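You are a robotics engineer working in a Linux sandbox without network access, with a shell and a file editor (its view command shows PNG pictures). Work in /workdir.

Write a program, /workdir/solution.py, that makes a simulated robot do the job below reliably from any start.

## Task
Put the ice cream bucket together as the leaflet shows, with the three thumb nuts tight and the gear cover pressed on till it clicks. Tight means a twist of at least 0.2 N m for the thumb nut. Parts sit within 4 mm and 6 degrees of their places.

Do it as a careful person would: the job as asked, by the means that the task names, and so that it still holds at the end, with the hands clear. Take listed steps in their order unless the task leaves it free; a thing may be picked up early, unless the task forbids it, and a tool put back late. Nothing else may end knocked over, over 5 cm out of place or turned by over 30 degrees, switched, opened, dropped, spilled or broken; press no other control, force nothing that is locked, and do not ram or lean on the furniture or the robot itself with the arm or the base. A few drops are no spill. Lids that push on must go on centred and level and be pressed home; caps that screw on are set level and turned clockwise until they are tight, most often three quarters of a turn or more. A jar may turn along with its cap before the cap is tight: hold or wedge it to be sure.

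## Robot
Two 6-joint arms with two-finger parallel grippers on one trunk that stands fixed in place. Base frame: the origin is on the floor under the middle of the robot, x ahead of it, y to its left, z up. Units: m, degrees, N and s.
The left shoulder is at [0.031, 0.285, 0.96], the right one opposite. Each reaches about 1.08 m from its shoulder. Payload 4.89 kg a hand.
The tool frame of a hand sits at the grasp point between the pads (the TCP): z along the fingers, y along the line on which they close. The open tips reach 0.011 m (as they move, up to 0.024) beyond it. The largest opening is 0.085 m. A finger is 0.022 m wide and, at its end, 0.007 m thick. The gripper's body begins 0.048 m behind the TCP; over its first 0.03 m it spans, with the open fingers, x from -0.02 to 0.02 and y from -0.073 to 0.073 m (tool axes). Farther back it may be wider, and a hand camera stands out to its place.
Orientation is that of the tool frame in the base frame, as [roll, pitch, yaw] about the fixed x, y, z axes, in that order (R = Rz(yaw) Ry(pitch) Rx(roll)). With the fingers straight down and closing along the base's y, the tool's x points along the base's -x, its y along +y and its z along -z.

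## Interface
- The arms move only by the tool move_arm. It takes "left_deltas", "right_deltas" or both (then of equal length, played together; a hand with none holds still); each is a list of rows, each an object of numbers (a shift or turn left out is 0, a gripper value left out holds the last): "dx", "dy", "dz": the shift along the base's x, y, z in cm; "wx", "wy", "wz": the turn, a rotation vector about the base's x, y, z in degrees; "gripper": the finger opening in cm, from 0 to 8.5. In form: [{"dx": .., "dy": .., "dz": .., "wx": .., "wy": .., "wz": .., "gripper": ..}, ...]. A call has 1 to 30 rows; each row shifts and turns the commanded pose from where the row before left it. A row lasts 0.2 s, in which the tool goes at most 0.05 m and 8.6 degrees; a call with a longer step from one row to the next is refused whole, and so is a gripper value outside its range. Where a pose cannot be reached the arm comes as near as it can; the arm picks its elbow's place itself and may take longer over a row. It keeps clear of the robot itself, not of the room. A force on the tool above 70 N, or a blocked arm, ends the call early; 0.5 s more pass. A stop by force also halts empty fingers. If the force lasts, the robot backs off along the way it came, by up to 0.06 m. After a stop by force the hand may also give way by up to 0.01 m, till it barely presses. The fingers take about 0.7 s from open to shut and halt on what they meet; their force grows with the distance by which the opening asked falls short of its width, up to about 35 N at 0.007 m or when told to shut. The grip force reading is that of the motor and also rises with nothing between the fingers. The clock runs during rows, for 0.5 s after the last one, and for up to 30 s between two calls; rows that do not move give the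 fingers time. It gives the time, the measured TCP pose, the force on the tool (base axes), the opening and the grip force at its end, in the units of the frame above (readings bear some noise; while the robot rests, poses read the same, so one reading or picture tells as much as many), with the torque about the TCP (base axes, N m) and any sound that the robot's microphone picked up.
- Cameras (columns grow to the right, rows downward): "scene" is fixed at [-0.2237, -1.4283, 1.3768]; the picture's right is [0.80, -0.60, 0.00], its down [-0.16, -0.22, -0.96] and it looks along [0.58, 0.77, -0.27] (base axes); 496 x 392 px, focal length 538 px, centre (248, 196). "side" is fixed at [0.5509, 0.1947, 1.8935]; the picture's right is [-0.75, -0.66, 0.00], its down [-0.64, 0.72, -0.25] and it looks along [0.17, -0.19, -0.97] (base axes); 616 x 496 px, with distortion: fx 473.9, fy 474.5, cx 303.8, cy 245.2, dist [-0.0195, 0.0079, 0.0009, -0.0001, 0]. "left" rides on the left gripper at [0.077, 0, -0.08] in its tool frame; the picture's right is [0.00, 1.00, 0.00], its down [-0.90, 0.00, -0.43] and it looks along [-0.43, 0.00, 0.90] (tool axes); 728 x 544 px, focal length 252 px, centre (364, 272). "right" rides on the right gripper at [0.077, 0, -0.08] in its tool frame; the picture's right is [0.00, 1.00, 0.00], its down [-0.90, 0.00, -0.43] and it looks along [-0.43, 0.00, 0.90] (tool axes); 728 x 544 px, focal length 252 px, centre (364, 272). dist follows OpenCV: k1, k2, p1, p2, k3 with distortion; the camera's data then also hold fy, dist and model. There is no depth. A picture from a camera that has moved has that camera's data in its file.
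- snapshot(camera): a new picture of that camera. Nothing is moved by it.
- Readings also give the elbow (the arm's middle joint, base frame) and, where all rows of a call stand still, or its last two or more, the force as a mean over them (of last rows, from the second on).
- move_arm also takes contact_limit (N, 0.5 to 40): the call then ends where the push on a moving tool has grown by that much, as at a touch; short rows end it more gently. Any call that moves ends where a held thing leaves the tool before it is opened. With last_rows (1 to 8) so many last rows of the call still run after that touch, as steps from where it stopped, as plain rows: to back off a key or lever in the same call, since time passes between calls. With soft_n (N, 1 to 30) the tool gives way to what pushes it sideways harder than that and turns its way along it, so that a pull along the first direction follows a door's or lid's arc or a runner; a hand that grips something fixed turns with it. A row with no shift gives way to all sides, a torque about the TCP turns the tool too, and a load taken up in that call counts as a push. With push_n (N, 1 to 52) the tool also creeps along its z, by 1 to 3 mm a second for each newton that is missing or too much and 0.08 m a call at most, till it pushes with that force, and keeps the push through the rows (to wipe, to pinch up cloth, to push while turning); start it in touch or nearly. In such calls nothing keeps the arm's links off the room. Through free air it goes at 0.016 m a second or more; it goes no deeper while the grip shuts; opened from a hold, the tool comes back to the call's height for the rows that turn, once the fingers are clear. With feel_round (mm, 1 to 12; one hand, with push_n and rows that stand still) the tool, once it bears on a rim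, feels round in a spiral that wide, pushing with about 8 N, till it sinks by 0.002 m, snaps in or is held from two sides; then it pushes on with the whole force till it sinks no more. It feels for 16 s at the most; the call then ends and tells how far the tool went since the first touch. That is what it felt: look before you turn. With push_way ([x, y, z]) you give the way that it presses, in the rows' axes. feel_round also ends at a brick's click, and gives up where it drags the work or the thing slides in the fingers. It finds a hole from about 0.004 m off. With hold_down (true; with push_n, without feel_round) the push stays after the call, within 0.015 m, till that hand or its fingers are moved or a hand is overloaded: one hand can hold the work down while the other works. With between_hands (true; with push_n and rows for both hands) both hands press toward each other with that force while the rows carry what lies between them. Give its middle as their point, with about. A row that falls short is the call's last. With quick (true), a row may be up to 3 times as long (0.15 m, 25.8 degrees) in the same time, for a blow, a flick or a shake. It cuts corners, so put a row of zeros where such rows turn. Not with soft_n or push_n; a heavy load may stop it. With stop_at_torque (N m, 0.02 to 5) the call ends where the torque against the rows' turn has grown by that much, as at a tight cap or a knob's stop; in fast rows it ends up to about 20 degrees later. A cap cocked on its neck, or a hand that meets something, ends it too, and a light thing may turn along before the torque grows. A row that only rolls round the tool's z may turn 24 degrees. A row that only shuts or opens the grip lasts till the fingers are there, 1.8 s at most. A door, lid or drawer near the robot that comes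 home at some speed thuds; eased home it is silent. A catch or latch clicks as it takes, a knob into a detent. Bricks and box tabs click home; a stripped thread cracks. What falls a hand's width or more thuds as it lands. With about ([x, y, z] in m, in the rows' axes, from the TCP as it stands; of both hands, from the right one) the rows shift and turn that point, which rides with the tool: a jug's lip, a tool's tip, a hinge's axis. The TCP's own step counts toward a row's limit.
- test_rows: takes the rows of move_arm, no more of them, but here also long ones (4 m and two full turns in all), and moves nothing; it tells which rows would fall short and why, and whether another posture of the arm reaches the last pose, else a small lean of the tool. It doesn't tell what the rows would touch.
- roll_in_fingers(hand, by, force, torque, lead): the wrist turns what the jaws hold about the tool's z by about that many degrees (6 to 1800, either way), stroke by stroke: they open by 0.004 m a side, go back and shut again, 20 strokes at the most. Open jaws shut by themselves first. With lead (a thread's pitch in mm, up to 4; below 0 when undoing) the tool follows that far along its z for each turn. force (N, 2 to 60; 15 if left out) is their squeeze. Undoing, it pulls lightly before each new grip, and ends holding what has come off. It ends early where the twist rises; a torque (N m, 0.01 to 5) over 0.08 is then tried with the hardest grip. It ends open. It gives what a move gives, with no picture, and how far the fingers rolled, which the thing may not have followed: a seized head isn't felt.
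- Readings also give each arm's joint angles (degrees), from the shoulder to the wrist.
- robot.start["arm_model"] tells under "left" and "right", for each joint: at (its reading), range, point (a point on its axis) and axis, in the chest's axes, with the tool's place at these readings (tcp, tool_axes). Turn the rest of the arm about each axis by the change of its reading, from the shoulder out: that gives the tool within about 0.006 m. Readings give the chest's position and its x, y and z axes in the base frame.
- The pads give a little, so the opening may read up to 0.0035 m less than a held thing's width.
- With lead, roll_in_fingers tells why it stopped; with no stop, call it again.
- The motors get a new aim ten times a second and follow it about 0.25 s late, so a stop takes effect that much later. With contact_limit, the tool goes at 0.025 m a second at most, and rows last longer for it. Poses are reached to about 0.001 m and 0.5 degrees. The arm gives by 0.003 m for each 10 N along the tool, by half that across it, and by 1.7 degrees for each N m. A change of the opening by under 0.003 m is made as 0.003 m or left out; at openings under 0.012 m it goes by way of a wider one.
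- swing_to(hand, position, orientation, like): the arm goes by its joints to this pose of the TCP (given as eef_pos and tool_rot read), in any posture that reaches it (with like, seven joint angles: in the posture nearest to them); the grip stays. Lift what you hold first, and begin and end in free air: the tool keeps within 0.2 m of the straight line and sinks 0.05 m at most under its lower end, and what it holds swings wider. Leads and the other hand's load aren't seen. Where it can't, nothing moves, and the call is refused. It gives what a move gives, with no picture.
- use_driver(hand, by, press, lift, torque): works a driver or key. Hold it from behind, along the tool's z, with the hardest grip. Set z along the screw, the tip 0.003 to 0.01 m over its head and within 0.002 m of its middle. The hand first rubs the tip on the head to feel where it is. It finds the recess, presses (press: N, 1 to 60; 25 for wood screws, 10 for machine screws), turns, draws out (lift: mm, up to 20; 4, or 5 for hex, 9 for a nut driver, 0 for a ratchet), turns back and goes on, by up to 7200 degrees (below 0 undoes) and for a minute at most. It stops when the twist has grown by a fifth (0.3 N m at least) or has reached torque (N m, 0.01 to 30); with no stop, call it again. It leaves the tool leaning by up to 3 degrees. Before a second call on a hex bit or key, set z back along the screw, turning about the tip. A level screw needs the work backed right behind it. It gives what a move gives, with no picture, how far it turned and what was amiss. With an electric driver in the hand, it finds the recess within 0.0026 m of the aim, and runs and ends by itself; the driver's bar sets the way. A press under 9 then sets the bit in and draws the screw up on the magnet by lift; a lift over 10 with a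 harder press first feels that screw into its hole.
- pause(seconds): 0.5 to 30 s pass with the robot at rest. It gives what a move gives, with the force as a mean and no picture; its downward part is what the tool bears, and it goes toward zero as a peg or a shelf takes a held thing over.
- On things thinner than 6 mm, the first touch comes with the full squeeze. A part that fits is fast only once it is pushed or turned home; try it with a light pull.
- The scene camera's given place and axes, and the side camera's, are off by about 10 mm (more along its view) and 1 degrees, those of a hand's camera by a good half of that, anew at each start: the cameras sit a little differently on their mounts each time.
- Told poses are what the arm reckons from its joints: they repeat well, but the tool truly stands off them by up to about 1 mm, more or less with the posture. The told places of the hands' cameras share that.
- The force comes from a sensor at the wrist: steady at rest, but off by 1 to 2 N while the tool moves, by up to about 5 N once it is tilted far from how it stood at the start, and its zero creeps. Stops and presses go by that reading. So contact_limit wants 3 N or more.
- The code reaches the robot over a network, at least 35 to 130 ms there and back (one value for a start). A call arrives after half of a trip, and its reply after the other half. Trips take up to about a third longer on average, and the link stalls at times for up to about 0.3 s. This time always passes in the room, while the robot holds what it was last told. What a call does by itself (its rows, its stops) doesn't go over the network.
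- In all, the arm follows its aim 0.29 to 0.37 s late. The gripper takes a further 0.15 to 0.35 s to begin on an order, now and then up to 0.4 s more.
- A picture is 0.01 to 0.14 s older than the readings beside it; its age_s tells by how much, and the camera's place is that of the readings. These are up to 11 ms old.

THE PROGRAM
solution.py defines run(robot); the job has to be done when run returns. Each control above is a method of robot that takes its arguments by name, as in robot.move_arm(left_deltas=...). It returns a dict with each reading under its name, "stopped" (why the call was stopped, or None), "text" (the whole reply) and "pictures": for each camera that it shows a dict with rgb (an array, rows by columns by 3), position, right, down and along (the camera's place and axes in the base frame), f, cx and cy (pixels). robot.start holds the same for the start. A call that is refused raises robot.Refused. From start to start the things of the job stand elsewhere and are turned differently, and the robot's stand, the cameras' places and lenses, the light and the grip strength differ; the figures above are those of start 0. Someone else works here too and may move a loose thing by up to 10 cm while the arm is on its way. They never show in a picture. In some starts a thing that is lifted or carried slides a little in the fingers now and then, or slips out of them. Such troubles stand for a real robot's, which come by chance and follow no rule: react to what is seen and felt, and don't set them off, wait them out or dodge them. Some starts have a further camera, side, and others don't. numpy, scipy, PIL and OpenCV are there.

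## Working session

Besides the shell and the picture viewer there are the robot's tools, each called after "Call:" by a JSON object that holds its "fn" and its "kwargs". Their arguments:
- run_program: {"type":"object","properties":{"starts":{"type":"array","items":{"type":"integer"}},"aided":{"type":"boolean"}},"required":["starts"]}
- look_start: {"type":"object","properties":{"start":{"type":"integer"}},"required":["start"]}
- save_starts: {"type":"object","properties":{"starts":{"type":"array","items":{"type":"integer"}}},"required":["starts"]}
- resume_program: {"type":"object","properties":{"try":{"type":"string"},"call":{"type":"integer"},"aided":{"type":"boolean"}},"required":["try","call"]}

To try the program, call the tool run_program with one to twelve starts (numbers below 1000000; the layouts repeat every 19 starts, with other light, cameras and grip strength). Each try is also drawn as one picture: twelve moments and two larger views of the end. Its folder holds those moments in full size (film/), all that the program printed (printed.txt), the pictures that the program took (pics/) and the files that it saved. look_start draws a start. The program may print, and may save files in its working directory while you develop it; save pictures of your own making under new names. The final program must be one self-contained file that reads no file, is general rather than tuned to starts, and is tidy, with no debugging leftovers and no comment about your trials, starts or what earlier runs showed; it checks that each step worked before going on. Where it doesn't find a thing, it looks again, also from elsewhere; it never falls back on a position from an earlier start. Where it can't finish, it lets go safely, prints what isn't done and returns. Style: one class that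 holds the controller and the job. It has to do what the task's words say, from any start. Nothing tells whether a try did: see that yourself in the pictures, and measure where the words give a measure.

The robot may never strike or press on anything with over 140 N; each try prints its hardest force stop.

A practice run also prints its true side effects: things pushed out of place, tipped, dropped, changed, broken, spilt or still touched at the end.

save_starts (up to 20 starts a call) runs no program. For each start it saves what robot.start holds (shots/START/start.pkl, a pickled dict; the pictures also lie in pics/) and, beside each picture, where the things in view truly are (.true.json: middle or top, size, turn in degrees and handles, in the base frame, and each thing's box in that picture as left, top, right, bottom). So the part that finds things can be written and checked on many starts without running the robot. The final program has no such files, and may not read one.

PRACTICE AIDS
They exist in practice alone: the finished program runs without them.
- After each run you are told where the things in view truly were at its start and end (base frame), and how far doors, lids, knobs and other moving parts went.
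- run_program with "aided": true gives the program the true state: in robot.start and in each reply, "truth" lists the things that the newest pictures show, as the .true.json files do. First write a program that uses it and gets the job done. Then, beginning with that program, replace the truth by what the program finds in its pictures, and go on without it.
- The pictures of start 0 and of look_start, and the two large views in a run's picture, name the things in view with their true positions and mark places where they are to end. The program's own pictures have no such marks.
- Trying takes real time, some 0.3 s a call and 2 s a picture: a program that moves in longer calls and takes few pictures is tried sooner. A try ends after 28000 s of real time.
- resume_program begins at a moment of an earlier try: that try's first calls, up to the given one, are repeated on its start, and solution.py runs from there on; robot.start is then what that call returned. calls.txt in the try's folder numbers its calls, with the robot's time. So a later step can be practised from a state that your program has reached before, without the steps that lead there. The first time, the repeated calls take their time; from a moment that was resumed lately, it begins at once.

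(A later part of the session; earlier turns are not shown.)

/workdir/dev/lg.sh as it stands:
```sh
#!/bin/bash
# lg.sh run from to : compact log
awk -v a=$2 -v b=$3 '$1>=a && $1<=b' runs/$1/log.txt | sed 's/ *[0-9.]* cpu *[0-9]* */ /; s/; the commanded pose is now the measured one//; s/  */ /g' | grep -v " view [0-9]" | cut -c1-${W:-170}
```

```bash
cd /workdir && sed -n 1,280p src/f_job.py
```

```text
# ---------------------------------------------------------------- the controller and the job

class Mishap(Exception):
    """A step went wrong in a way that a new try may mend; lost: a thing that is not where it was."""

    def __init__(self, text, lost=None):
        super().__init__(text)
        self.lost = lost


class Impasse(Exception):
    """The job can't go on."""


class Assembler:
    def __init__(self, robot):
        self.robot, self.now = robot, dict(robot.start)
        self.lenses = {}
        for hand in HANDS:
            told = inverse(self.tool(hand)) @ told_camera(robot.start['pictures'][hand])
            self.lenses[hand] = SimpleNamespace(told=told, mount=told.copy())
        self.hand = 'right'     # the hand at work; the other one waits aside
        self.load = None        # the thing in that hand, and its pose in the tool's frame
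        self.things = []        # all that has been found
        self.built = []         # the bucket and what is fitted to it
        self.table = None
        self.sounds = []
        self.taken = None       # the thing, hand and grip of the last pick
        self.failures = Counter()

    # ------------------------------------------------------------ moving

    def tool(self, hand=None):
        roll, pitch, yaw = self.now[f'{hand or self.hand}_tool_rot']
        return pose(self.now[f'{hand or self.hand}_eef_pos'], yaw, pitch, roll)

    def gap(self):
        return self.now[f'{self.hand}_finger_gap']

    def call(self, control, **arguments):
        """Runs a control and takes in its readings; gives why it stopped early, if it did."""
        try:
            reply = getattr(self.robot, control)(**arguments)
        except self.robot.Refused as refusal:
            raise Mishap(f'{control} was refused: {refusal}')
        self.now.update(reply)
        self.sounds += [line for line in reply['text'].splitlines() if line.startswith('heard')]
        if self.load:
            thing = self.load.thing
            self.relocate(thing, self.tool() @ self.load.pose)
            if self.gap() < 0.002 or 'left the tool' in (reply['stopped'] or ''):
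                self.load = None
                self.relocate(thing, self.fallen(thing))
                raise Mishap(f'the {thing.kind} slipped out of the fingers')
        return reply['stopped']

    def fallen(self, thing):
        """The pose that a thing would have after sinking straight down, onto its seat or the table."""
        if thing.kind in SEATS and self.over_bucket(thing.pose) and thing.pose[2, 3] > TABLE + SEATS[thing.kind].height - 0.005:
            return raised(thing.pose, TABLE + SEATS[thing.kind].height - thing.pose[2, 3])
        return raised(thing.pose, TABLE - skin_now(thing)[:, 2].min())

    def relocate(self, thing, place):
        """Notes a thing's new pose; what is fitted to the bucket goes along with it."""
        motion = place @ inverse(thing.pose)
        for part in self.built if thing.kind == 'bucket' else [thing]:
            part.pose = motion @ part.pose

    def follow(self, path, gap=None, **options):
        """Moves the hand through poses that are a row apart; tells whether it got to the end."""
        path = path + path[-1:] * SETTLING_ROWS
        for first in range(0, len(path), 30):
            some = path[first:first + 30]
            steps = [difference(b, a) for a, b in zip([path[first - 1] if first else self.tool()] + some, some)]
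            rows = [dict(zip(('dx', 'dy', 'dz', 'wx', 'wy', 'wz'), np.r_[100 * step[:3], np.degrees(step[3:])].tolist()))
                    for step in steps]
            if gap is not None:
                rows[0]['gripper'] = 100 * gap
            if self.call('move_arm', **{f'{self.hand}_deltas': rows}, **options):
                return False
        return True

    def move(self, goal, pace=0.02, **options):
        return self.follow(glide(self.tool(), goal, pace), **options)

    def grip(self, gap):
        self.call('move_arm', **{f'{self.hand}_deltas': [dict(gripper=100 * gap)]})

    def bulk(self, gap, load):
        """Points all over a hand and what it holds, in the tool's frame."""
        skin = hand_skin(round(gap * 1000))
        return np.r_[skin, carry(load.pose, SKINS[load.thing.kind])] if load else skin

    def room(self, hand, tool, bulk, spared=()):
        """The arm's least distance to the table and the things but the spared ones, and to the clutter."""
        balls = posture(hand, tool).balls
        points, radii = np.r_[carry(tool, bulk), balls], np.r_[np.zeros(len(bulk)), np.full(len(balls), 0.055)]
        least = min(0.04, 4 * (points[:, 2] - radii - TABLE).min() + 0.006)
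        for thing in self.things:
            if least > -0.02 and thing not in spared:
                local = carry(inverse(thing.pose), points)
                low, high = BOUNDS[thing.kind]
                near = np.maximum(low - local, local - high).max(1) - radii < least
                if near.any():
                    least = min(least, (distance_to(SOLIDS[thing.kind], local[near]) - radii[near]).min())
        if not self.table:
            return least, 0.04
        return least, (np.maximum(on_map(self.table, self.table.apart, points), points[:, 2] - TABLE - CLUTTER_HEIGHT) - radii).min()

    def aloft(self, tool, bulk):
        """The pose raised so far that the bulk passes over everything on the table."""
        top = max([TABLE + 0.175] + [skin_now(thing)[:, 2].max() for thing in self.built])
        return raised(tool, max(0, top + 0.025 - carry(tool, bulk)[:, 2].min()))

    def routes(self, goal, bulk):
        """Lists of corners on ways to a pose, the plainest first."""
        start = self.tool()
        steps = [pose(turn(UP, yaw) @ (0.05, 0, 0)) for yaw in range(0, 360, 60)]
        for leave, arrive in [(pose(), pose())] + [(step, pose()) for step in steps] + [(pose(), step) for step in steps]:
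            for extra in (0, 0.05, -0.06):
                a, b = leave @ start, arrive @ goal
                over = [raised(end, max(0, self.aloft(end, bulk)[2, 3] - end[2, 3] + extra)) for end in (a, b)]
                yield [start, a, *over, b, goal]

    def travel(self, goal, gap=None):
        """Goes to a pose over the top of things, on the first route that leaves enough room."""
        hand, spared = self.hand, [self.load.thing] if self.load else []
        bulk = self.bulk(max(self.gap(), gap or 0), self.load)
        ends = [(end[:3, 3], self.room(hand, end, bulk, spared)) for end in (self.tool(), goal)]
        best, best_lack = None, math.inf
        for corners in self.routes(goal, bulk):
            for laps in (0, 1, -1):
                path = [drawn_in(hand, tool) for leg, (a, b) in enumerate(zip(corners, corners[1:])) if not np.allclose(a, b)
                        for tool in glide(a, b, 0.04, laps * (leg == 2))] or [goal]
                postures = [posture(hand, tool) for tool in corners[:1] + path]
                if all(p.reached for p in postures[1:]) and abs(np.diff([p.angles for p in postures], axis=0)).max() < 60:
                    break
            else:
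                continue
            lack = 0
            for tool in path:
                wanted = np.min([(0.025, 0.025)] + [np.array(room) + 0.25 * np.linalg.norm(tool[:3, 3] - end) for end, room in ends], axis=0)
                room = self.room(hand, tool, bulk, spared)
                lack = max(lack, *(wanted - room), math.inf if room[0] < min(0.002, wanted[0] - 0.002) else 0)
            if lack < best_lack:
                best, best_lack = path, lack
            if lack < 0.004:
                break
        if best is None:
            raise Mishap('there is no clear way for the arm')
        if not self.follow([tool for a, b in zip([self.tool()] + best, best) for tool in glide(a, b, 0.048)], gap):
            raise Mishap('the arm was stopped on its way')

    def park(self):
        self.travel(pose(np.array([0.45, 0.5, 1.08]) * mirror(self.hand)) @ DOWN, WIDEST)

    def use(self, hand):
        if hand != self.hand:
            self.park()
            self.hand = hand

    # ------------------------------------------------------------ looking

    def view(self):
        picture = self.robot.snapshot(camera=self.hand)['pictures'][self.hand]
        return make_view(picture, self.hand, self.gap(), self.lenses[self.hand])

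    def survey(self, round_number):
        """Pictures of the whole table from both hands; each round takes them from other places."""
        views = []
        for hand in sorted(HANDS, key=lambda hand: hand == self.hand):
            self.use(hand)
            for x, y, z, yaw, tilt in SURVEY:
                place = np.array([x - 0.04 * round_number, y + (0, 0.1, -0.08)[round_number], z]) * mirror(hand)
                self.travel(drawn_in(hand, pose(place, (yaw + 25 * round_number) * mirror(hand)[1], 180 - tilt)), WIDEST)
                views.append(self.view())
        return views

    def calibrate(self, views):
        """Finds the true mounts of the hands' cameras: first by the pads, then by the plainest things on the table."""
        lenses, marks = list(self.lenses.values()), []
        for hand in HANDS:
            find_pads([view for view in views if view.hand == hand])
        adjust(views, [], [], (3, 2, 2), lenses)
        sweep = new_sweep(views, *WORK_AREA)
        for kind in ('bucket', 'frame', 'can', 'lid', 'cover', 'gear'):
            marks += search(sweep, kind, marks, least=0)
        for _ in range(2):
            adjust(views, [standing(mark) for mark in marks], marks, (6, 5, 4, 3, 2, 2), lenses)

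    def take_stock(self):
        """Finds all parts, and what else stands on the table."""
        wanted = dict(bucket=1, frame=1, rest=1, can=1, lid=1, cover=1, dasher=1, gear=1, nut=3, crank=1)
        for round_number in range(3):
            views = self.survey(round_number)
            if not self.table:
                self.calibrate(views)
            sweep = new_sweep(views, *WORK_AREA)
            for kind in [kind for kind in wanted if wanted[kind]]:
                found = search(sweep, kind, self.things, wanted[kind], any_way_up=round_number > 0)
                self.things += found
                wanted[kind] -= len(found)
            missing = [kind for kind in wanted if wanted[kind] and kind != 'rest']
            if len(missing) < 4:
                bodies = [standing(thing, 3) for thing in self.things]
                adjust(views, bodies, self.things, (3, 2, 2, 1.5), list(self.lenses.values()))
                self.table = map_table(sweep, self.things)
            if not missing:
                self.built = self.loose('bucket')
                return
        raise Impasse(f'not found: {", ".join(missing)}')

    def loose(self, kind=None):
        return [thing for thing in self.things if kind in (None, thing.kind) and thing not in self.built]

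    def views_round(self, point, distance, height=None):
        """Goes round a point and gives one view of it after another: from that low where there is room, else from aloft."""
        def clear(tool):
            room, apart = self.room(self.hand, tool, hand_skin(85))
            return posture(self.hand, tool).reached and room > 0.015 and apart > 0.01

        tools = []
        for step in range(5):
            lowest = pose((*point[:2], TABLE), yaw_of(self.tool()) + 180 + 72 * step) @ DOWN @ pose((distance - 0.077, 0, 0))
            tried = [raised(lowest, height or 0)] * bool(height) + [self.aloft(lowest, hand_skin(85))]
            tools += islice(filter(clear, (drawn_in(self.hand, tool) for tool in tried)), 1)
        while tools:
            roll = posture(self.hand, self.tool()).angles[5]
            tools.sort(key=lambda tool: abs(posture(self.hand, tool).angles[5] - 0.8 * roll))
            self.travel(tools.pop(0), WIDEST)
            yield self.view()

    def look(self, target=None):
        """Takes a picture and corrects by it what is known of the load, the assembly and the loose things near by."""
        view = self.view()
        if self.load:
            self.fit_load(view)
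        for thing in self.loose():
            if not (self.load and thing is self.load.thing):
                self.check(view, thing, thing is target)
        if self.over_bucket(view.tool) and camera_of(view)[2, 3] > TABLE + 0.19:
            self.fit_assembly(view)
        return view

    def over_bucket(self, place):
        return np.linalg.norm((place - self.built[0].pose)[:2, 3]) < 0.14

    def fit_load(self, view):
        thing, axes = self.load.thing, view.tool[:3, :3]
        thing.pose = view.tool @ self.load.pose
        share, _ = refit([view], thing, self.things, (1.5, 1.5, 0.5), (1, 2, 1.5), axes)
        twist = (9 if thing.kind == 'crank' else 2, 15, 3)
        slid, slid_share = hunt([view], thing, self.things, (12, 1.5, 12), twist, axes, view.tool[:3, 3])
        if slid_share > max(0.4, share + (0.2 if thing.kind == 'nut' else 0.08)):
            thing.pose, share = slid, slid_share
        if share < 0.3:
            raise Mishap(f'the {thing.kind} does not show in the fingers as it should')
        if thing.kind == 'cover':
            thing.pose = thing.pose @ pose(yaw=slot_of([view], thing, []) or 0)
        self.load.pose = inverse(view.tool) @ thing.pose

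    def fit_assembly(self, view):
        bucket = self.built[0]
        before = pose((*bucket.pose[:2, 3], TABLE), yaw_of(bucket.pose))
        self.relocate(bucket, bucket.pose @ pose(yaw=turn_of(view, bucket, self.things)))
        for widely in (False, True):
            if widely:
                lead = max(self.built, key=lambda thing: agreement([view], thing, self.things)[1])
                place = hunt([view], lead, self.things, (10, 10, 0.5), (0.1, 0.1, 4), np.eye(3), before[:3, 3])[0]
                self.relocate(bucket, place @ inverse(lead.pose) @ bucket.pose)
            group = body(self.built, (2, 2, 0.4), (0.15, 0.15, 1.5))
            group.before = pose((*bucket.pose[:2, 3], TABLE), yaw_of(bucket.pose))
            for widths in ((5, 3), (2, 2, 1.5)):
                adjust([view], [group], self.things, widths)
            rated = [agreement([view], thing, self.things) for thing in self.built]
            if sum(((0.35 if widely else 0.45) - share) * count for share, count in rated) < 15:
                return
            self.relocate(bucket, before)
```

```bash
cd /workdir && sed -n 280,560p src/f_job.py
```

```text
            self.relocate(bucket, before)
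        raise Mishap('the bucket is not where it was', bucket)

    def check(self, view, thing, needed):
        """Makes sure that a loose thing in plain view is still there; follows it if it was moved."""
        seen = sightings([view], thing, self.things)
        if not seen or not needed and np.linalg.norm(middle_of(thing) - camera_of(view)[:3, 3]) > 0.33:
            return
        others = [other for other in self.things if other is not thing]
        trial = Thing(thing.kind, thing.pose)
        group = standing(trial, 2)
        for widths in ((5, 4, 3), (2, 2)):
            adjust([view], [group], others, widths)
        share, count = agreement([view], trial, others)
        if share < 0.5 and count > 30:
            twist = (2, 2, 4) if thing.kind == 'crank' or tumbled(thing) else (0.1, 0.1, 3 if thing.kind in TURNED else 0.01)
            for place in [thing.pose] + [thing.pose @ NUT_OVERTURNED] * (thing.kind == 'nut' and needed):
                found = hunt([view], Thing(thing.kind, place), others, (5, 5, 0.5), twist, np.eye(3), middle_of(thing))
                trial.pose, share = max((trial.pose, share), found, key=lambda rated: rated[1])
        before = Thing(thing.kind, thing.pose)
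        if share > 0.38:
            thing.pose = trial.pose if needed else thing.pose
        elif count > 30 and not self.search_near([view], thing) and needed and share < 0.28:
            raise Mishap(f'the {thing.kind} is not where it was', thing)
        moved = np.linalg.norm(middle_of(thing) - middle_of(before)) > 0.008 or thing.pose[:3, 2] @ before.pose[:3, 2] < 0.8
        if moved and not self.load:
            raise Mishap(f'the {thing.kind} does not lie as it did', thing)

    def suspects(self, views, thing, reach, least):
        """The poses on the table, round a thing's last known place, at which the views seem to show it; the likeliest first."""
        middle = middle_of(thing)[:2]
        spread = reach + np.ptp(SKINS[thing.kind][:, :2]) / 2
        others = self.loose() if thing.kind == 'bucket' else [other for other in self.things if other is not thing]
        about_yaw = yaw_of(thing.pose) if thing.kind == 'bucket' else None
        sweep = new_sweep(views, middle - spread, middle + spread, others)
        return [found.pose for found in search(sweep, thing.kind, others, 3, least, about_yaw, any_way_up=True)
                if on_map(self.table, self.table.inside, middle_of(found)) > 0.004 and agreement(views, found, others)[1] > 25]

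    def search_near(self, views, thing, reach=0.17):
        """Looks for a thing on the table, any way up; tells whether the views show it beyond doubt."""
        places = self.suspects(views, thing, reach, 0.52 if thing.kind == 'nut' else 0.45)
        if places:
            self.relocate(thing, places[0])
        return bool(places)

    def search_on_seat(self, views, thing):
        """Looks for a part that was let go over the bucket on or near its seat; tells whether it was found."""
        if thing.kind not in SEATS or not self.over_bucket(thing.pose) or skin_now(thing)[:, 2].min() < TABLE + 0.008:
            return False
        seat, rated = SEATS[thing.kind], []
        others = [other for other in self.things if other is not thing]
        for height in np.arange(0.003, min(seat.gates[0], 0.066), 0.012):
            place = pose((*thing.pose[:2, 3], TABLE + seat.height + height), yaw_of(thing.pose))
            twist = (10, 10, 8 if thing.kind in TURNED else 0.01)
            rated.append(hunt(views, Thing(thing.kind, place), others, (10, 10, 7), twist, np.eye(3), place[:3, 3]))
        place, share = max(rated, key=lambda r: r[1])
        if share > 0.45:
            thing.pose = place
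        return share > 0.45

    def search_round(self, views, thing, reach, height=None):
        """Adds one view after another from round a thing's place, till they show it; tells whether they do."""
        for view in self.views_round(middle_of(thing), 0.11, height):
            views.append(view)
            if len(views) > 2 and (self.search_on_seat(views, thing) or self.search_near(views, thing, reach)):
                return True
        return False

    def find_again(self, thing):
        """Finds a thing anew, first round where it was, then on the whole table, with a close look at all that is like it."""
        last, first_views = thing.pose, [self.view()]
        if self.search_round(first_views, thing, 0.17):
            return
        for views in chain([first_views], map(self.survey, range(3))):
            for place in self.suspects(views, thing, 0.55, 0.33):
                self.relocate(thing, place)
                if self.search_round([], thing, 0.02, 0.07 + np.ptp(SKINS[thing.kind], axis=0).max()):
                    return
                self.relocate(thing, last)
        raise Impasse(f'the {thing.kind} is lost')

    def find_slot(self, cover):
        """Turns the cover's frame so that x points out of its slot; tells whether the slot was seen."""
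        self.use(min(HANDS, key=lambda hand: posture(hand, raised(cover.pose, 0.2) @ DOWN).stretch))
        views = []
        for view in self.views_round(cover.pose[:3, 3], 0.19):
            self.check(view, cover, True)
            views.append(view)
            yaw = slot_of(views, cover, self.things)
            if yaw is not None:
                cover.pose = cover.pose @ pose(yaw=yaw)
                facing = self.aloft(cover.pose @ pose((0.09, 0, 0), 180) @ DOWN, hand_skin(85))
                if posture(self.hand, facing).reached and min(self.room(self.hand, facing, hand_skin(85))) > 0.015:
                    self.travel(facing)
                    yaw = slot_of([self.look(cover)], cover, self.things)
                    cover.pose = cover.pose @ pose(yaw=yaw or 0)
                return True
        return False

    # ------------------------------------------------------------ planning

    def fitted(self, kind):
        return next(thing for thing in self.built if thing.kind == kind)

    def seat_of(self, kind, stud=None, yaw=0):
        """Where a part belongs, going by the parts that are already fitted."""
        seat, bucket = SEATS[kind], self.built[0].pose
        host = self.fitted(seat.host)
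        place = host.pose[:3, 3] if host.kind == 'frame' else top_of(host)
        if stud is not None:
            place = carry(host.pose @ pose(yaw=stud), (STUD_CIRCLE / 1000, 0, 0.17))
        return pose((*place[:2], bucket[2, 3] + seat.height), yaw + yaw_of(host.pose if host.kind == 'frame' else bucket))

    def crowding(self, hand, tool, gap, *spared):
        """What it costs for an open hand to come to a pose among the other things, and to rise from it."""
        rooms = []
        for near in (tool, raised(tool, 0.04), backed(tool, 0.04)):
            rooms.append(self.room(hand, near, hand_skin(round(gap * 1000)), spared))
            if rooms[-1][0] < 0.002:
                return math.inf
        room, apart = np.min(rooms, axis=0)
        return 40 * max(0, 1 - room / 0.015) ** 2 + 1500 * max(0, 0.025 - apart)

    def best_carry(self, thing, goals, rise, most_tilt=180, spared=()):
        """The cheapest hand, grip and goal (of those given, with their costs) to take and set down a thing, or None."""
        (how, grips), known = ways_to_hold(thing), {}

        def once(function, hand, tool, *more):
            key = (function.__name__, hand, (tool.round(4) + 0.0).tobytes())
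            if key not in known:
                known[key] = function(hand, tool, *more)
            return known[key]

        picks = [(*effort(hand, thing.pose @ grip, 0.05), price + 6 * self.failures[thing, hand, grip.tobytes()], hand, grip)
                 for hand in HANDS for grip, price in grips if 180 - lean_of(grip) < most_tilt + 1]
        best, least = None, math.inf
        for cost, roll, price, hand, grip in sorted(picks, key=lambda pick: pick[0] + pick[2]):
            if cost + price + 12 >= least:
                break
            cost += price + self.crowding(hand, thing.pose @ grip, how.opening, thing, *spared)
            skin = carry(grip, hand_skin(round(how.release * 1000)))
            for extra, goal in goals:
                if cost + extra + 12 >= least:
                    break
                if (skin @ goal[2, :3]).min() + goal[2, 3] < TABLE:
                    continue
                more, last_roll = once(effort, hand, goal @ grip, rise)
                total = cost + extra + more + 0.04 * abs(last_roll - roll)
                if total < least:
                    total += once(self.crowding, hand, goal @ grip, how.release, thing)
                if total < least:
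                    best, least = SimpleNamespace(thing=thing, hand=hand, how=how, grip=grip, goal=goal, cost=total), total
        return best

    def free_places(self, thing, ways, hands, keep_off=()):
        """Poses of a thing that lies in one of the ways on free spots within the hands' reach, with their costs."""
        taken = [skin_now(other) for other in self.things if other is not thing] + list(keep_off)
        from_any, from_tall = (distances_from(footprints(self.table, [points[points[:, 2] > height] for points in taken]))
                               for height in (0, TABLE + 0.07))
        spots = grid_of(*[np.arange(low, high, 0.025) for low, high in zip(*WORK_AREA)], [TABLE])
        able = np.array([sum(reaches(hand, spot + UP * (HOLDS[thing.kind].height + 0.1)) for hand in hands) for spot in spots])
        spots, able, costs = spots[able > 0], able[able > 0], []
        for way in ways:
            feet = spots[:, None] + carry(way, SKINS[thing.kind][::1 + len(SKINS[thing.kind]) // 100])
            near, tall, edge, clutter = (on_map(self.table, values, feet).min(1)
                                         for values in (from_any, from_tall, self.table.inside, self.table.apart))
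            cost = 500 * np.max([0.045 - near, 0.075 - tall, 0.085 - edge, 0 * near], axis=0) - 5 * able
            cost += 40 * np.linalg.norm((spots - middle_of(thing))[:, :2], axis=1) + 10
            costs.append(np.where((near > 0.015) & (edge > 0.025) & (clutter > 0.09), cost, math.inf))
        order = np.argsort(np.min(costs, axis=0))
        places = [(cost[index], pose(spots[index]) @ way)
                  for index in np.r_[order[:8], order[8:60:4]] for way, cost in zip(ways, costs) if cost[index] < math.inf]
        if tumbled(thing):
            places = [(cost + 1500 * drop, raised(place, drop)) for cost, place in places for drop in (0.004, 0.012)]
        return sorted(places, key=lambda place: place[0])

    def plan_shift(self, thing, hands=HANDS, keep_off=(), turns=ROUND, spared=()):
        """The best carry of a loose thing to a free spot, where it is to lie as near to upright as it can; or None."""
        plans = (self.best_carry(thing, self.free_places(thing, ways, hands, keep_off), 0.05, spared=spared)
                 for ways in ways_to_set_down(thing, turns))
        return next(filter(None, plans), None)

    def workplace(self, stuck, shunned):
        """The easiest track that brings the bucket within reach and off the shunned points, and the things in its way."""
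        bucket, rated = self.built[0].pose, []
        for shift in grid_of(np.arange(-14, 5) * 0.02, np.arange(-10, 11) * 0.02, [0]):
            place, length = pose(shift) @ bucket, np.linalg.norm(shift)
            cost = awkwardness(place)
            if (distance_to(SOLIDS['bucket'], carry(inverse(place), shunned)) < 0.02).any():
                continue
            if cost < math.inf and (not length or on_map(self.table, self.table.inside, place[:3, 3]) > 0.105):
                track = bucket[:3, 3] + np.outer(np.linspace(0, 1, 12), shift)
                in_way = [thing for thing in self.loose() if length and in_the_way(thing, track)]
                cost += sum(math.inf if thing.kind == 'rest' or thing is stuck else 1.2 if thing.kind in ('nut', 'gear') else 2
                            for thing in in_way)
                cost += 1.5 * (length > 0) + 8 * length + 60 * max(0, 0.21 - on_map(self.table, self.table.apart, place[:3, 3]))
                if cost < math.inf:
                    rated.append((cost, track, in_way))
        if not rated:
            raise Impasse('the bucket can not be brought within reach')
        return min(rated, key=lambda r: r[0])[1:]

    # ------------------------------------------------------------ handling

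    def take(self, plan):
        """Closes the hand on a thing, looking at it again and again on the way down."""
        thing, how = plan.thing, plan.how
        self.use(plan.hand)
        self.taken = (thing, plan.hand, plan.grip.tobytes())
        over = self.aloft(backed(thing.pose @ plan.grip, 0.05), self.bulk(how.opening, None))
        self.travel(drawn_in(self.hand, over), how.opening)
        self.look(thing)
        self.travel(backed(thing.pose @ plan.grip, 0.05))
        self.look(thing)
        for _ in range(2):
            if not self.move(thing.pose @ plan.grip, 0.005, contact_limit=6):
                raise Mishap(f'the hand met something on its way to the {thing.kind}')
            self.look(thing)
            if np.linalg.norm(difference(thing.pose @ plan.grip, self.tool())[:3]) < 0.0015:
                break
        self.grip(0)
        if not max(0.002, how.width - 0.006) < self.gap() < how.width + 0.006:
            raise Mishap(f'the fingers did not close on the {thing.kind}')
        held = inverse(self.tool()) @ thing.pose
        self.load = SimpleNamespace(thing=thing, how=how, pose=pose((0, -carry(held, plan.grip[:3, 3])[1], 0)) @ held)

    def lift(self, height=0.05):
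        self.move(drawn_in(self.hand, raised(self.tool(), height)), 0.012)
        self.look()

    def holding_at(self, place):
        """The tool's pose that puts the load at a pose."""
        return place @ inverse(self.load.pose)

    def let_go(self):
        """Opens the fingers and draws them straight back off the thing."""
        gap = self.load.how.release if self.load else self.gap() + 0.014
        self.load = None
        self.grip(min(WIDEST, max(gap, 0.022)))
        self.move(drawn_in(self.hand, backed(self.tool(), 0.045)), 0.012)

    def set_down(self, place):
        self.travel(self.holding_at(raised(place, 0.04)))
        self.look()
        self.move(self.holding_at(raised(place, 0.008)), 0.005, contact_limit=5)
        self.move(self.holding_at(raised(place, -0.008)), 0.002, contact_limit=4)
        thing = self.load.thing
        if thing.pose[2, 3] > place[2, 3] + 0.009:
            raise Mishap(f'the {thing.kind} met something on its way down')
        self.let_go()
        thing.pose = place
        thing.pose = self.fallen(thing)
        self.look(thing)

    def shift(self, plan):
        self.attend(plan.thing, lambda: (self.take(plan), self.lift(), self.set_down(plan.goal)))

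    def shift_aside(self, thing, hands=HANDS, keep_off=(), turns=ROUND):
        """Carries a loose thing to a free spot; if it can't be taken, moves a neighbour that hinders the hand."""
        plan = self.plan_shift(thing, hands, keep_off, turns)
        if plan:
            return self.shift(plan)
        near = [other for other in self.loose() + self.built[:1] if other is not thing and other.kind != 'rest']
        near.sort(key=lambda other: distance_to(SOLIDS[other.kind], carry(inverse(other.pose), [middle_of(thing)]))[0])
        for group in [[other] for other in near[:3]] + [near[:2], near[:3], near]:
            wished = self.plan_shift(thing, hands, keep_off, turns, group + self.built * (self.built[0] in group))
            for other in group if wished else ():
                tool = thing.pose @ wished.grip
                arm = np.r_[carry(tool, hand_skin(85)), posture(wished.hand, tool).balls[:5], skin_now(thing)]
                with suppress(Impasse):
                    if other.kind == 'bucket' and self.bring_bucket_near(thing, arm[::5]):
                        return
                plan = other.kind != 'bucket' and self.plan_shift(other, HANDS, [*keep_off, arm])
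                if plan:
                    return self.shift(plan)
        raise Impasse(f'the {thing.kind} is out of reach')

    def attend(self, thing, action):
        """Does something with a thing; after a mishap, gets the hand free and finds things again."""
        try:
            action()
```

```bash
cd /workdir && sed -n 560,815p src/f_job.py
```

```text
            action()
            return
        except Mishap as mishap:
            print(f'{mishap}; trying again')
            self.failures[self.taken] += 1
            lost = mishap.lost
        for _ in range(3):
            try:
                self.free_hand()
                for some in [thing] if lost is None or lost is thing else [lost, thing]:
                    self.find_again(some)
                return
            except Mishap as mishap:
                print(f'{mishap}; looking again')
        raise Impasse(f'the hand does not get back to the {thing.kind}')

    def free_hand(self):
        """Sets down what the hand holds, right where it is or else on a free spot, and draws back."""
        if self.load and self.load.thing.kind != 'bucket':
            thing = self.load.thing
            below = Thing(thing.kind, self.fallen(thing))
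            try:
                if self.over_bucket(thing.pose) or any(overlap(below, other) for other in self.loose() if other is not thing):
                    return self.put_away()
            except Mishap as mishap:
                print(mishap)
            if self.load:
                self.move(raised(self.tool(), TABLE - self.tool()[2, 3]), 0.004, contact_limit=4)
        self.let_go()

    def put_away(self):
        """Sets what the hand holds back on the table."""
        thing, grip = self.load.thing, inverse(self.load.pose)
        self.move(drawn_in(self.hand, self.aloft(self.tool(), self.bulk(self.gap(), self.load))), 0.005, contact_limit=12)
        for ways in ways_to_set_down(thing, ROUND):
            places = self.free_places(thing, ways, [self.hand])
            for cost, place in sorted(((cost + effort(self.hand, place @ grip, 0.05)[0], place) for cost, place in places),
                                      key=lambda r: r[0]):
                if cost < math.inf and self.crowding(self.hand, place @ grip, self.load.how.release, thing) < 40:
                    return self.set_down(place)
        raise Mishap(f'there is no free spot for the {thing.kind}')

    # ------------------------------------------------------------ the steps of the job

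    def bring_bucket_near(self, stuck=None, shunned=np.zeros((0, 3))):
        """Clears the way and pulls the bucket to where the hands get at all of it; tells whether that was needed."""
        bucket = self.built[0]
        for count in range(12):
            track, in_way = self.workplace(stuck, shunned)
            if np.allclose(track[0], track[-1]):
                return count > 0
            if in_way:
                ring = np.array([turn(UP, yaw) @ (0.135, 0, 0) for yaw in ROUND])
                self.shift_aside(in_way[0], keep_off=[(track[:, None] + ring).reshape(-1, 3)])
            else:
                self.attend(bucket, lambda: self.pull_bucket(track[-1] - track[0]))
        raise Impasse('the bucket could not be brought within reach')

    def pull_bucket(self, shift):
        bucket, how, plans = self.built[0], HOLDS['bucket'], []
        for hand in HANDS:
            for grip, tilt in upright_grips('bucket'):
                tool = bucket.pose @ grip
                lead = unit((tool[:3, 3] - bucket.pose[:3, 3])[:2]) @ unit(shift[:2])
                if lead > 0.5 and tilt <= 30:
                    cost = tilt + 150 * (1 - lead) + sum(effort(hand, end, 0.05)[0] for end in (tool, pose(shift) @ tool))
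                    if cost < math.inf:
                        cost += self.crowding(hand, tool, how.opening, bucket)
                        cost += sum(self.crowding(hand, pose(share * shift) @ tool, how.opening, *self.built) for share in (0.5, 1))
                        plans.append(SimpleNamespace(thing=bucket, hand=hand, how=how, grip=grip, cost=cost))
        plan = min(plans, key=lambda plan: plan.cost, default=None)
        if not plan or plan.cost == math.inf:
            raise Impasse('the bucket can not be taken by its rim')
        self.take(plan)
        pulled = self.move(pose(shift) @ self.tool(), 0.005, contact_limit=25)
        self.let_go()
        if not pulled:
            raise Mishap('the bucket met something')
        self.find_again(bucket)

    def line_up(self, place):
        """Brings the load to a pose that is given anew after each look; tells whether it met nothing."""
        for _ in range(3):
            if not self.move(self.holding_at(place()), 0.005, contact_limit=5):
                return False
            self.look()
            off = difference(place(), self.load.thing.pose)
            if np.linalg.norm(off[:2]) < 0.0004 and np.linalg.norm(off[3:]) < 0.008:
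                break
        return True

    def insert(self, stud, yaw):
        """Lowers the load onto its seat, lining it up by sight wherever the way gets narrow."""
        thing, kind = self.load.thing, self.load.thing.kind
        part = SEATS[kind]

        def over_seat(height):
            place = raised(self.seat_of(kind, stud, yaw), height)
            if kind in ('lid', 'frame') and height >= part.gates[0]:
                place[:2, 3] = top_of(self.fitted('dasher'))[:2]
            return place

        def height_left():
            return thing.pose[2, 3] - over_seat(part.proud)[2, 3]

        self.travel(self.holding_at(over_seat(part.gates[0] + 0.025)))
        self.look()
        for attempt in range(3):
            if all(self.line_up(lambda: over_seat(gate)) for gate in part.gates):
                self.sink(over_seat, part.gates[-1], part.proud)
            if attempt and height_left() > 0.003:
                self.call('move_arm', **{f'{self.hand}_deltas': [{}] * 3}, push_n=7, feel_round=3, push_way=[0, 0, -1])
                self.move(raised(self.tool(), -height_left() - 0.003), 0.003, contact_limit=5)
            if height_left() < 0.003:
                return
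            self.move(raised(self.tool(), part.gates[0] + 0.004 - part.proud - height_left()), 0.005, contact_limit=15)
            self.look()
        raise Mishap(f'the {kind} does not go in')

    def sink(self, over_seat, gate, proud):
        """The last stretch down: slowly through the gate and onto the seat."""
        heights = [gate]
        while heights[-1] > proud - 0.004:
            heights.append(heights[-1] - (0.005 if gate - 0.008 > heights[-1] > proud + 0.008 else 0.002))
        self.follow([self.holding_at(over_seat(height)) for height in heights[1:]], contact_limit=5)

    def sits(self, thing, stud, proud):
        """Whether a part is thought to be on its seat, at most so much too high."""
        seat = self.seat_of(thing.kind, stud)
        off = (thing.pose - seat)[:3, 3]
        askew = abs(wrap(yaw_of(thing.pose) - yaw_of(seat))) if SEATS[thing.kind].yaws == (0,) else 0
        return np.linalg.norm(off[:2]) < 0.0035 and -0.003 < off[2] < proud + 0.003 and max(askew, lean_of(thing.pose)) < 5

    def confirm(self, thing, stud):
        """Measures a part and the assembly from two sides, and makes sure that it sits where it belongs."""
        views = list(islice(self.views_round(thing.pose[:3, 3], 0.1), 2))
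        on_bucket = inverse(self.built[0].pose) @ thing.pose
        for view in views:
            self.fit_assembly(view)
        thing.pose = self.built[0].pose @ on_bucket
        share, _ = refit(views, thing, self.things, 2, (2, 2, 2 if thing.kind in TURNED else 0.01))
        if share < 0.35 or not self.sits(thing, stud, 0):
            raise Mishap(f'the {thing.kind} does not sit right')

    def come_down_on(self, place, gap, thing):
        """Brings the handier hand, fingers straight down, to just over a pose; gives the tool's pose in that frame."""
        rated = [(effort(hand, place @ grip, 0.04)[0] + 5 * (hand != self.hand), hand, grip)
                 for hand in HANDS for grip in (pose(yaw=yaw) @ DOWN for yaw in ROUND)]
        cost, hand, grip = min(((cost + self.crowding(hand, place @ grip, gap, thing), hand, grip) for cost, hand, grip in rated),
                               key=lambda r: r[0])
        if cost == math.inf:
            raise Impasse(f'no hand gets at the {thing.kind}')
        self.use(hand)
        self.travel(raised(place @ grip, 0.035), gap)
        self.look()
        return grip

    def tighten(self, nut, stud):
        """Rolls a nut down its stud, between the fingers, till the twist has risen."""
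        def grip_place():
            seat = self.seat_of('nut', stud)
            return raised(seat, nut.pose[2, 3] - seat[2, 3] + HOLDS['nut'].height + tip_reach(HOLDS['nut'].width))

        centred = np.linalg.norm((self.tool() - grip_place())[:3, 3] * (1, 1, 0.4)) < 0.0012 and lean_of(self.tool()) > 178.5
        if not (self.load and centred):
            self.let_go()
            grip = self.come_down_on(grip_place(), HOLDS['nut'].opening, nut)
            if not self.move(grip_place() @ grip, 0.005, contact_limit=6):
                raise Mishap('the hand met something on its way to the nut')
        self.load, top = None, self.tool()[2, 3]
        for count in range(5):
            stopped = self.call('roll_in_fingers', hand=self.hand, by=1080, lead=NUT_PITCH, torque=NUT_TORQUE)
            if stopped and 'torque' in stopped:
                nut.pose = self.seat_of('nut', stud)
                return self.let_go()
            if stopped or self.tool()[2, 3] > top + 0.0007 - 0.001 * count:
                break
        raise Mishap('the nut does not get tight')

    def press_home(self, cover):
        """Turns the held cover true and presses it down till it clicks; the finger tips come to bear on its top."""
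        self.look()
        askew = wrap(yaw_of(self.seat_of('cover')) - yaw_of(cover.pose))
        if abs(askew) > 1.5 and not self.clicked():
            self.move(self.holding_at(cover.pose @ pose(yaw=askew)), stop_at_torque=0.3)
        for force in (28, 40):
            if not self.clicked():
                self.call('move_arm', **{f'{self.hand}_deltas': [{}] * 12}, push_n=force)
        if not self.clicked():
            raise Mishap('the cover did not click')
        self.look()
        cover.pose[2, 3] = self.seat_of('cover')[2, 3]
        self.load = None
        self.move(raised(self.tool(), 0.004), 0.002, gap=HOLDS['cover'].release)

    def clicked(self):
        return any('snap' in sound or 'click' in sound for sound in self.sounds)

    def fit(self, thing, stud):
        """One try at fitting a part; where no grip serves for both taking and fitting it, it is brought nearer first."""
        kind, part = thing.kind, SEATS[thing.kind]
        if not self.sits(thing, stud, part.proud) or kind == 'cover' and not self.clicked():
            seats = [(0, self.seat_of(kind, stud, yaw)) for yaw in part.yaws]
            seat = seats[0][1]
            hands = [hand for hand in HANDS if reaches(hand, seat[:3, 3] + UP * (HOLDS[kind].height + 0.04))] or HANDS
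            if kind == 'cover' and (tumbled(thing) or not (self.over_bucket(thing.pose) or self.find_slot(thing))):
                return self.shift_aside(thing, hands, turns=ROUND if tumbled(thing) else ROUND[10:15])
            plan = self.best_carry(thing, seats, part.gates[0] + 0.03, part.tilt)
            if not plan:
                return self.shift_aside(thing, hands)
            self.take(plan)
            self.lift(max(0.05, (seat[2, 3] + part.gates[0] - thing.pose[2, 3]) * self.over_bucket(thing.pose)))
            self.sounds.clear()
            self.insert(stud, yaw_of(plan.goal) - yaw_of(seat))
            if kind == 'cover':
                self.press_home(thing)
            if kind != 'nut':
                self.let_go()
        if kind == 'nut':
            self.tighten(thing, stud)
        self.confirm(thing, stud)
        self.built.append(thing)

    def install(self, kind, stud):
        count = len(self.built)
        for _ in range(16):
            if awkwardness(self.built[0].pose, 0) == math.inf:
                self.bring_bucket_near()
            seat = self.seat_of(kind, stud)
            thing = min(self.loose(kind), key=lambda thing: np.linalg.norm((thing.pose - seat)[:3, 3]))
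            self.attend(thing, lambda: self.fit(thing, stud))
            if len(self.built) > count:
                return
        raise Impasse(f'the {kind} could not be fitted')

    def work(self):
        try:
            self.take_stock()
            self.bring_bucket_near()
            for kind, stud in STEPS:
                self.install(kind, stud)
                print(f'{kind} fitted')
        except (Mishap, Impasse) as trouble:
            left = ', '.join(kind for kind, _ in STEPS[max(0, len(self.built) - 1):])
            print(f'{trouble}. Not done: {left}')
        try:
            if self.load or self.tool()[2, 3] < TABLE + 0.2:
                self.free_hand()
            self.park()
        except Mishap as mishap:
            print(f'{mishap}; the hand stays where it is')


def run(robot):
    Assembler(robot).work()
```

```bash
cd /workdir && cat src/b_parts.py; for r in 53 70 72 78 76; do echo == $r; grep -n '!!' runs/020_start$r/log.txt | cut -c1-160; done
```

```text
# ---------------------------------------------------------------- the parts, each about the middle of its foot

STUDS = (75.0, 180.0, -75.0)
STUD_CIRCLE = 113.0


def forks(places, foot, seat):
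    """Posts with a notch on top, for the crank's shaft."""
    solids = []
    for x in places:
        solids.append(box((x - 3.9, x + 3.9), (-10.9, 10.9), (foot, seat)))
        solids += [box((x - 3.9, x + 3.9), ys, (seat, seat + 13.5)) for ys in ((-10.9, -5.3), (5.3, 10.9))]
    return solids


def part_solids():
    def hoop(z):
        radius = 88.3 + 11.9 * np.array([z, z + 13.2]) / 139.5
        return rod((0, 0, z), 13.2, radius, radius - 1)

    bucket = [rod((0, 0, 0), 139.5, (88.1, 100), (76.5, 88.7)), rod((0, 0, 0), 15, 80), hoop(16.2), hoop(98)]
    frame = [rod((0, 0, 0), 11, 37.1, 5.8), rod((0, 0, 11), 6.2, 31.6, 27.4),
             box((35, 114), (-10.6, 10.6), (0, 10))] + forks((46, 110.1), 10, 30.8)
    lugs = []
    for yaw in STUDS:
        lugs += [box((98.7, 124.7), (-12.8, 12.8), (145.4, 150.8), yaw), rod((STUD_CIRCLE, 0, 150.8), 23.4, 2.6, yaw=yaw)]
        frame += [box((35, 106), (-9.7, 9.7), (0, 10), yaw), rod((STUD_CIRCLE, 0, 0), 11.1, 12, 3.6, yaw=yaw)]
    dasher = [rod((0, 0, 0), 160.1, 4.9), rod((0, 0, 160.1), 4.3, (4.9, 3))]
    dasher += [box((-43.7, 43.7), (-2.1, 2.1), (z, z + 11.7)) for z in (0, 87.6)]
    dasher += [box((-2.1, 2.1), (-43.7, 43.7), (z, z + 11.5)) for z in (0, 29.8, 59.8)]
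    dasher += [box((34.1, 43.7), (-1.7, 1.7), (11.7, 87.6), yaw) for yaw in (0, 180)]
    crank = [rod((x, 0, z), length, radius, along='x') for x, z, length, radius in (
        (14.1, 0, 11.1, 13.4), (25.2, 0, 105.5, 3.8), (100.5, 0, 4.2, 7.3), (115.5, 0, 4.2, 7.3),
        (135.7, -70, 20, (6.7, 9.7)), (155.7, -70, 28.3, 9.7), (184, -70, 7, (9.7, 6.5)))]
    return dict(
        bucket=bucket + lugs, lugs=lugs, frame=frame, dasher=dasher,
        crank=crank + [box((130.7, 135.7), (-6.3, 6.3), (-77.3, 6.8))],
        rest=[box((-50.8, 50.8), (-39.7, 39.7), (0, 14.5))] + forks((-25.1, 38.9), 14.5, 90),
        can=[rod((0, 0, 0), 114.3, 48.1, 45.2), rod((0, 0, 0), 3, 45.2)],
        lid=[rod((0, 0, 0), 12.1, 52.4, 5.6), rod((0, 0, 12.1), 16.1, 14.9, 5.6)],
        nut=[rod((0, 0, 4.8), 11.6, 13.5, 2.9), rod((0, 0, 0), 4.8, 7.7, 2.9)],
        gear=[rod((0, 0, 0), 6.6, 26.1, 4.9), rod((0, 0, 6.6), 14.5, 10.5, 4.9)],
        cover=[rod((0, 0, 0), 44.3, 35.7), rod((0, 0, 44.3), 19.1, 9)],
        pads=[box((-10.3, 11.4), ys, (-26, 11.1)) for ys in ((42.5, 49), (-49, -42.5))])


SOLIDS = part_solids()
SKINS = {kind: skin_of(solids, 0.007) for kind, solids in SOLIDS.items()}
BOUNDS = {kind: (skin.min(0), skin.max(0)) for kind, skin in SKINS.items()}
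HULLS = {kind: box(*(1000 * np.array(bounds).T + (-1, 1))) for kind, bounds in BOUNDS.items()}


def resting(kind, turned):
    """The pose in which a part that is turned so lies on the plane z = 0, with its middle over the origin."""
    turned = pose(-turned[:3, 3]) @ turned
    x, y, _ = carry(turned, np.mean(BOUNDS[kind], axis=0))
    return pose((-x, -y, -carry(turned, SKINS[kind])[:, 2].min())) @ turned


UPRIGHT = {kind: resting(kind, pose(pitch=-29 * (kind == 'crank'))) for kind in SOLIDS}
CRANK_ON_REST = pose((-0.1025, 0, 0.0942))
NUT_OVERTURNED = pose(UP * BOUNDS['nut'][1][2], pitch=180)
LYING = {kind: [resting(kind, turned) for turned in turns] for kind, turns in dict(
    can=[pose(pitch=90)],
    dasher=[pose(pitch=90) @ pose(yaw=yaw) for yaw in (45, -45)],
    lid=[pose(pitch=90)],
    nut=[pose(pitch=lean) for lean in (90, 180)],
    gear=[pose(pitch=lean) for lean in (90, 137, 180)],
    crank=[pose(roll=roll) for roll in (87, -87)],
    cover=[pose(pitch=lean) for lean in (90, 145)]).items()}
== 53
395: 213  423.6 cpu  42   !! Mishap the frame does not sit right
== 70
89:  53  132.8 cpu  31   !! Mishap the can is not where it was
247: 136  272.5 cpu  37   !! Mishap the lid slipped out of the fingers
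417: 222  420.2 cpu  44   !! Mishap the frame does not sit right
== 72
87:  51  126.8 cpu  29    !! Mishap the nut does not lie as it did
391: 208  410.7 cpu  43   !! Mishap the frame does not sit right
== 78
352: 199  395.3 cpu  43   !! Mishap the frame does not sit right
== 76
642: 341 1146.2 cpu  50   !! Mishap the crank does not go in
754: 400 1259.2 cpu  57   !! Mishap the crank does not sit right
```

```bash
cd /workdir && W=200 dev/lg.sh 020_start53 190 235 | tail -90
```

```text
 190 move_arm l 16 {'contact_limit': 5} [739.7 64.5 928.4] gap 73.6 F [ 2.8 -0.8 -3.3] stopped in row 5 (left hand): the force on the tool changed by as much as was asked; the commanded pose now lies 
 191 move_arm l 8 {'contact_limit': 15} [738. 63.9 946.8] gap 73.6 F [ 0.4 -0.3 -3.8] 
 192 LOAD 0.67/971 moved [-0. 0. -0.] [ 0.1 -0.5 0.1] frame err [-3.3 0. 0.9] dyaw 0.3 lean 0.4/1
 192 ASM buc 0.77/217 can 0.82/40 das 0.00/0 lid 0.69/70 moved [-0. -0.2 0. ] [-0. 0. 0.] bucket err [-1.9 -1.7 0.8] dyaw 0.5 lean 0.1/0
 192 > line_up
 193 move_arm l 5 {'contact_limit': 5} [738.7 64.7 942.8] gap 73.6 F [ 0.3 -0.7 -3.6] 
 194 LOAD 0.69/971 moved [-0. -0. 0.] [ 0. -0. 0.] frame err [-3.7 -0.2 0.7] dyaw -0.2 lean 0.2/0
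 194 ASM buc 0.74/215 can 0.87/42 das 0.00/0 lid 0.68/69 moved [0. 0.1 0. ] [ 0. 0. -0.] bucket err [-1.9 -1.6 0.9] dyaw 0.5 lean 0.1/0
 195 move_arm l 5 {'contact_limit': 5} [738.9 64.6 942.6] gap 73.6 F [ 0.1 -0.7 -3.4] 
 196 LOAD 0.69/971 moved [-0. 0. 0.] [-0. 0. 0.] frame err [-3.6 -0.3 0.4] dyaw 0.3 lean 0.3/1
 196 ASM buc 0.74/214 can 0.88/43 das 0.00/0 lid 0.65/69 moved [-0.1 -0. -0.1] [ 0. -0. 0.] bucket err [-2. -1.7 0.7] dyaw 0.5 lean 0.1/0
 197 move_arm l 5 {'contact_limit': 5} [738.3 63.8 942.4] gap 73.6 F [ 0.3 -0.7 -3.5] 
 198 LOAD 0.68/971 moved [ 0. -0. -0.] [0. 0. 0.] frame err [-3.2 0. 0.5] dyaw 0.3 lean 0.5/1
 198 ASM buc 0.76/216 can 0.86/37 das 0.00/0 lid 0.64/68 moved [0. 0.1 0.1] [-0. 0. -0.] bucket err [-2. -1.5 0.9] dyaw 0.5 lean 0.1/0
 198 > line_up
 199 move_arm l 6 {'contact_limit': 5} [739.1 64.7 934.4] gap 73.6 F [-0.1 -0.5 -3. ] 
 200 LOAD 0.70/969 moved [-0. -0. 0.] [-0. -0. -0.] frame err [-3.4 -0.6 0.5] dyaw -0.2 lean 0.5/0
 200 ASM buc 0.76/225 can 0.90/44 das 0.00/0 lid 0.67/67 moved [ 0.1 -0.4 0. ] [-0. -0. 0.] bucket err [-1.9 -1.9 0.9] dyaw 0.5 lean 0.1/0
 201 move_arm l 5 {'contact_limit': 5} [738.6 63.7 933.3] gap 73.6 F [-0.1 -0.5 -3.3] 
 202 LOAD 0.70/969 moved [ 0. 0. -0.] [ 0. -0. 0.] frame err [-3.1 -0.5 0.4] dyaw -0.2 lean 0.3/1
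 202 ASM buc 0.77/229 can 0.86/44 das 0.00/0 lid 0.63/68 moved [-0.2 -0. -0. ] [-0. 0. -0.] bucket err [-2.1 -1.9 0.9] dyaw 0.5 lean 0.1/0
 203 move_arm l 5 {'contact_limit': 5} [737.8 63.6 934.1] gap 73.6 F [ 0.3 -0.8 -2.5] 
 204 LOAD 0.69/970 moved [-0. -0. 0.] [-0. 0. 0.] frame err [-3.6 -0.2 1.4] dyaw 0.3 lean 0.3/1
 204 ASM buc 0.77/226 can 0.83/43 das 0.00/0 lid 0.47/70 moved [0.2 0.3 0. ] [0. 0. 0.] bucket err [-1.9 -1.6 0.9] dyaw 0.5 lean 0.1/0
 204 > sink 0.026 0.0
 205 move_arm l 16 {'contact_limit': 5} [739.4 64.3 919.9] gap 73.3 F [-0.1 0.3 -3.4] stopped in row 7 (left hand): the force on the tool changed by as much as was asked; the commanded pose now lies o
 206 move_arm l 3 {'push_n': 7, 'feel_round': 3, 'push_way': [0, 0, -1]} [736.1 66.5 907. ] gap 72.8 F [-2.4 1. 6.6] 
 207 move_arm l 5 {'contact_limit': 5} [736.1 66.8 906.9] gap 72.8 F [-0.1 1.1 -0.5] stopped in row 1 (left hand): the force on the tool changed by as much as was asked; the commanded pose now lies on
 207 > let_go
 208 move_arm l 1 [736.9 65.9 906.9] gap 85.2 F [ 0.1 -0.6 0.2] 
 209 move_arm l 8 [736.9 66. 951.4] gap 85.2 F [0.1 0.4 0.3] 
 209 > confirm frame None
 210 move_arm l 15 [724.4 85.7 960.2] gap 85.2 F [ 0.1 -0.5 0.1] 
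 212 move_arm l 28 [734.1 43.8 960.6] gap 85.2 F [-0.5 -1.1 0.2] 
 213 ASM buc 0.76/423 can 0.67/47 das 0.28/56 lid 0.64/80 moved [-3.8 1.1 -0.2] [0.1 0. 0.9] bucket err [-1.5 -2.8 0.7] dyaw 0.5 lean 0.1/0
 213 ASM buc 0.75/396 can 0.23/39 das 0.52/56 lid 0.65/94 moved [ 0.1 1.3 -0.2] [-0.2 0. -0.1] bucket err [-1.4 -1.1 0.5] dyaw 0.4 lean 0.1/0
 213 SITS [-2.8 2.7 -1. ] [-0.4 -0.1 3. ] frame err [-2.9 4.3 -1.4] dyaw 3.4 lean 0.4/0
 213 !! Mishap the frame does not sit right
 213 > free_hand
 213 > let_go
 214 move_arm l 1 [734.1 43.8 960.6] gap 85.2 F [-0.2 -0.9 0.1] 
 215 move_arm l 8 [ 734. 43.8 1005.2] gap 85.2 F [ 0.4 -0.2 0.6] 
 215 > find_again frame
 216 > search_round frame 0.17
 217 move_arm l 6 [731.3 30.9 959.3] gap 85.2 F [-0.2 0. 0.4] 
 219 move_arm l 15 [701.4 56.4 959.3] gap 85.2 F [ 0.3 -0.5 0.3] 
 220 > fit frame None
 220 > confirm frame None
 221 move_arm l 18 [722.6 84.8 959. ] gap 85.2 F [-0.2 0.1 0.7] 
 223 move_arm l 28 [734.5 42.3 959.9] gap 85.2 F [0. 0.1 0.8] 
 224 ASM buc 0.77/434 can 0.87/49 das 0.25/55 lid 0.73/77 moved [-0.1 -1.3 0.1] [ 0.2 0. -0.1] bucket err [-1.5 -2.7 0.6] dyaw 0.3 lean 0.0/0
 224 ASM buc 0.76/400 can 0.35/52 das 0.54/54 lid 0.74/94 moved [ 0.1 1.5 -0.2] [-0.2 -0. 0.1] bucket err [-1.3 -0.9 0.4] dyaw 0.4 lean 0.1/0
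 224 SITS [-0.8 -1.8 2.3] [-0.4 0. 0.1] frame err [-1.1 0.1 1.7] dyaw 0.6 lean 0.4/0
 224 > fit nut 75.0
 224 > take nut left tilt 0 cost 36
 225 move_arm l 23 [725.5 249.3 984.2] gap 46.4 F [ 0.3 -0.9 0.3] 
 226 CHECK 0.61/62 True moved [-1.1 -0.6 0. ] nut err [-0.6 -1.6 0.5] lean 0.0/0
 227 move_arm l 14 [724.3 249.5 818.8] gap 46.4 F [0.1 0.3 0.2] 
 228 CHECK 0.86/67 True moved [-0. 0.1 0. ] nut err [-0.7 -1.4 0.5] lean 0.0/0
 229 move_arm l 15 {'contact_limit': 6} [724.8 249.8 767.6] gap 46.4 F [0.3 0.1 0.5] 
 230 CHECK 0.80/118 True moved [ 0.1 -0.6 0. ] nut err [-0.5 -2. 0.5] lean 0.0/0
 231 move_arm l 1 [724.8 249.8 767.7] gap 27.5 F [0.6 0.5 0.5] 
 231 > lift 0.05
 232 move_arm l 9 [724.5 249.6 817.6] gap 27.5 F [ 0.4 -0.6 -0.6] 
 233 LOAD 0.81/74 moved [ 0.2 -0.1 -0. ] [-0.1 -0.4 -0. ] nut err [-0.3 -2.4 0.6] lean 0.4/1
 233 > insert 75.0 -75.00000000000003
 234 move_arm l 15 [623.3 84. 970.2] gap 27.5 F [ 0.6 -0.5 1.2] 
 235 LOAD 0.76/74 moved [ 0.1 -0. -0. ] [ 0. -0. 0.] nut err [-0.5 -1.9 0.3] lean 0.4/1
 235 ASM buc 0.81/343 can 0.68/17 das 0.00/0 lid 0.63/49 fra 0.67/318 moved [ 0.6 -0.9 -0.3] [ 0.1 -0. -0.2] bucket err [-0.9 -2. 0.1] dyaw 0.2 lean 0.1/0
 235 > line_up
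```

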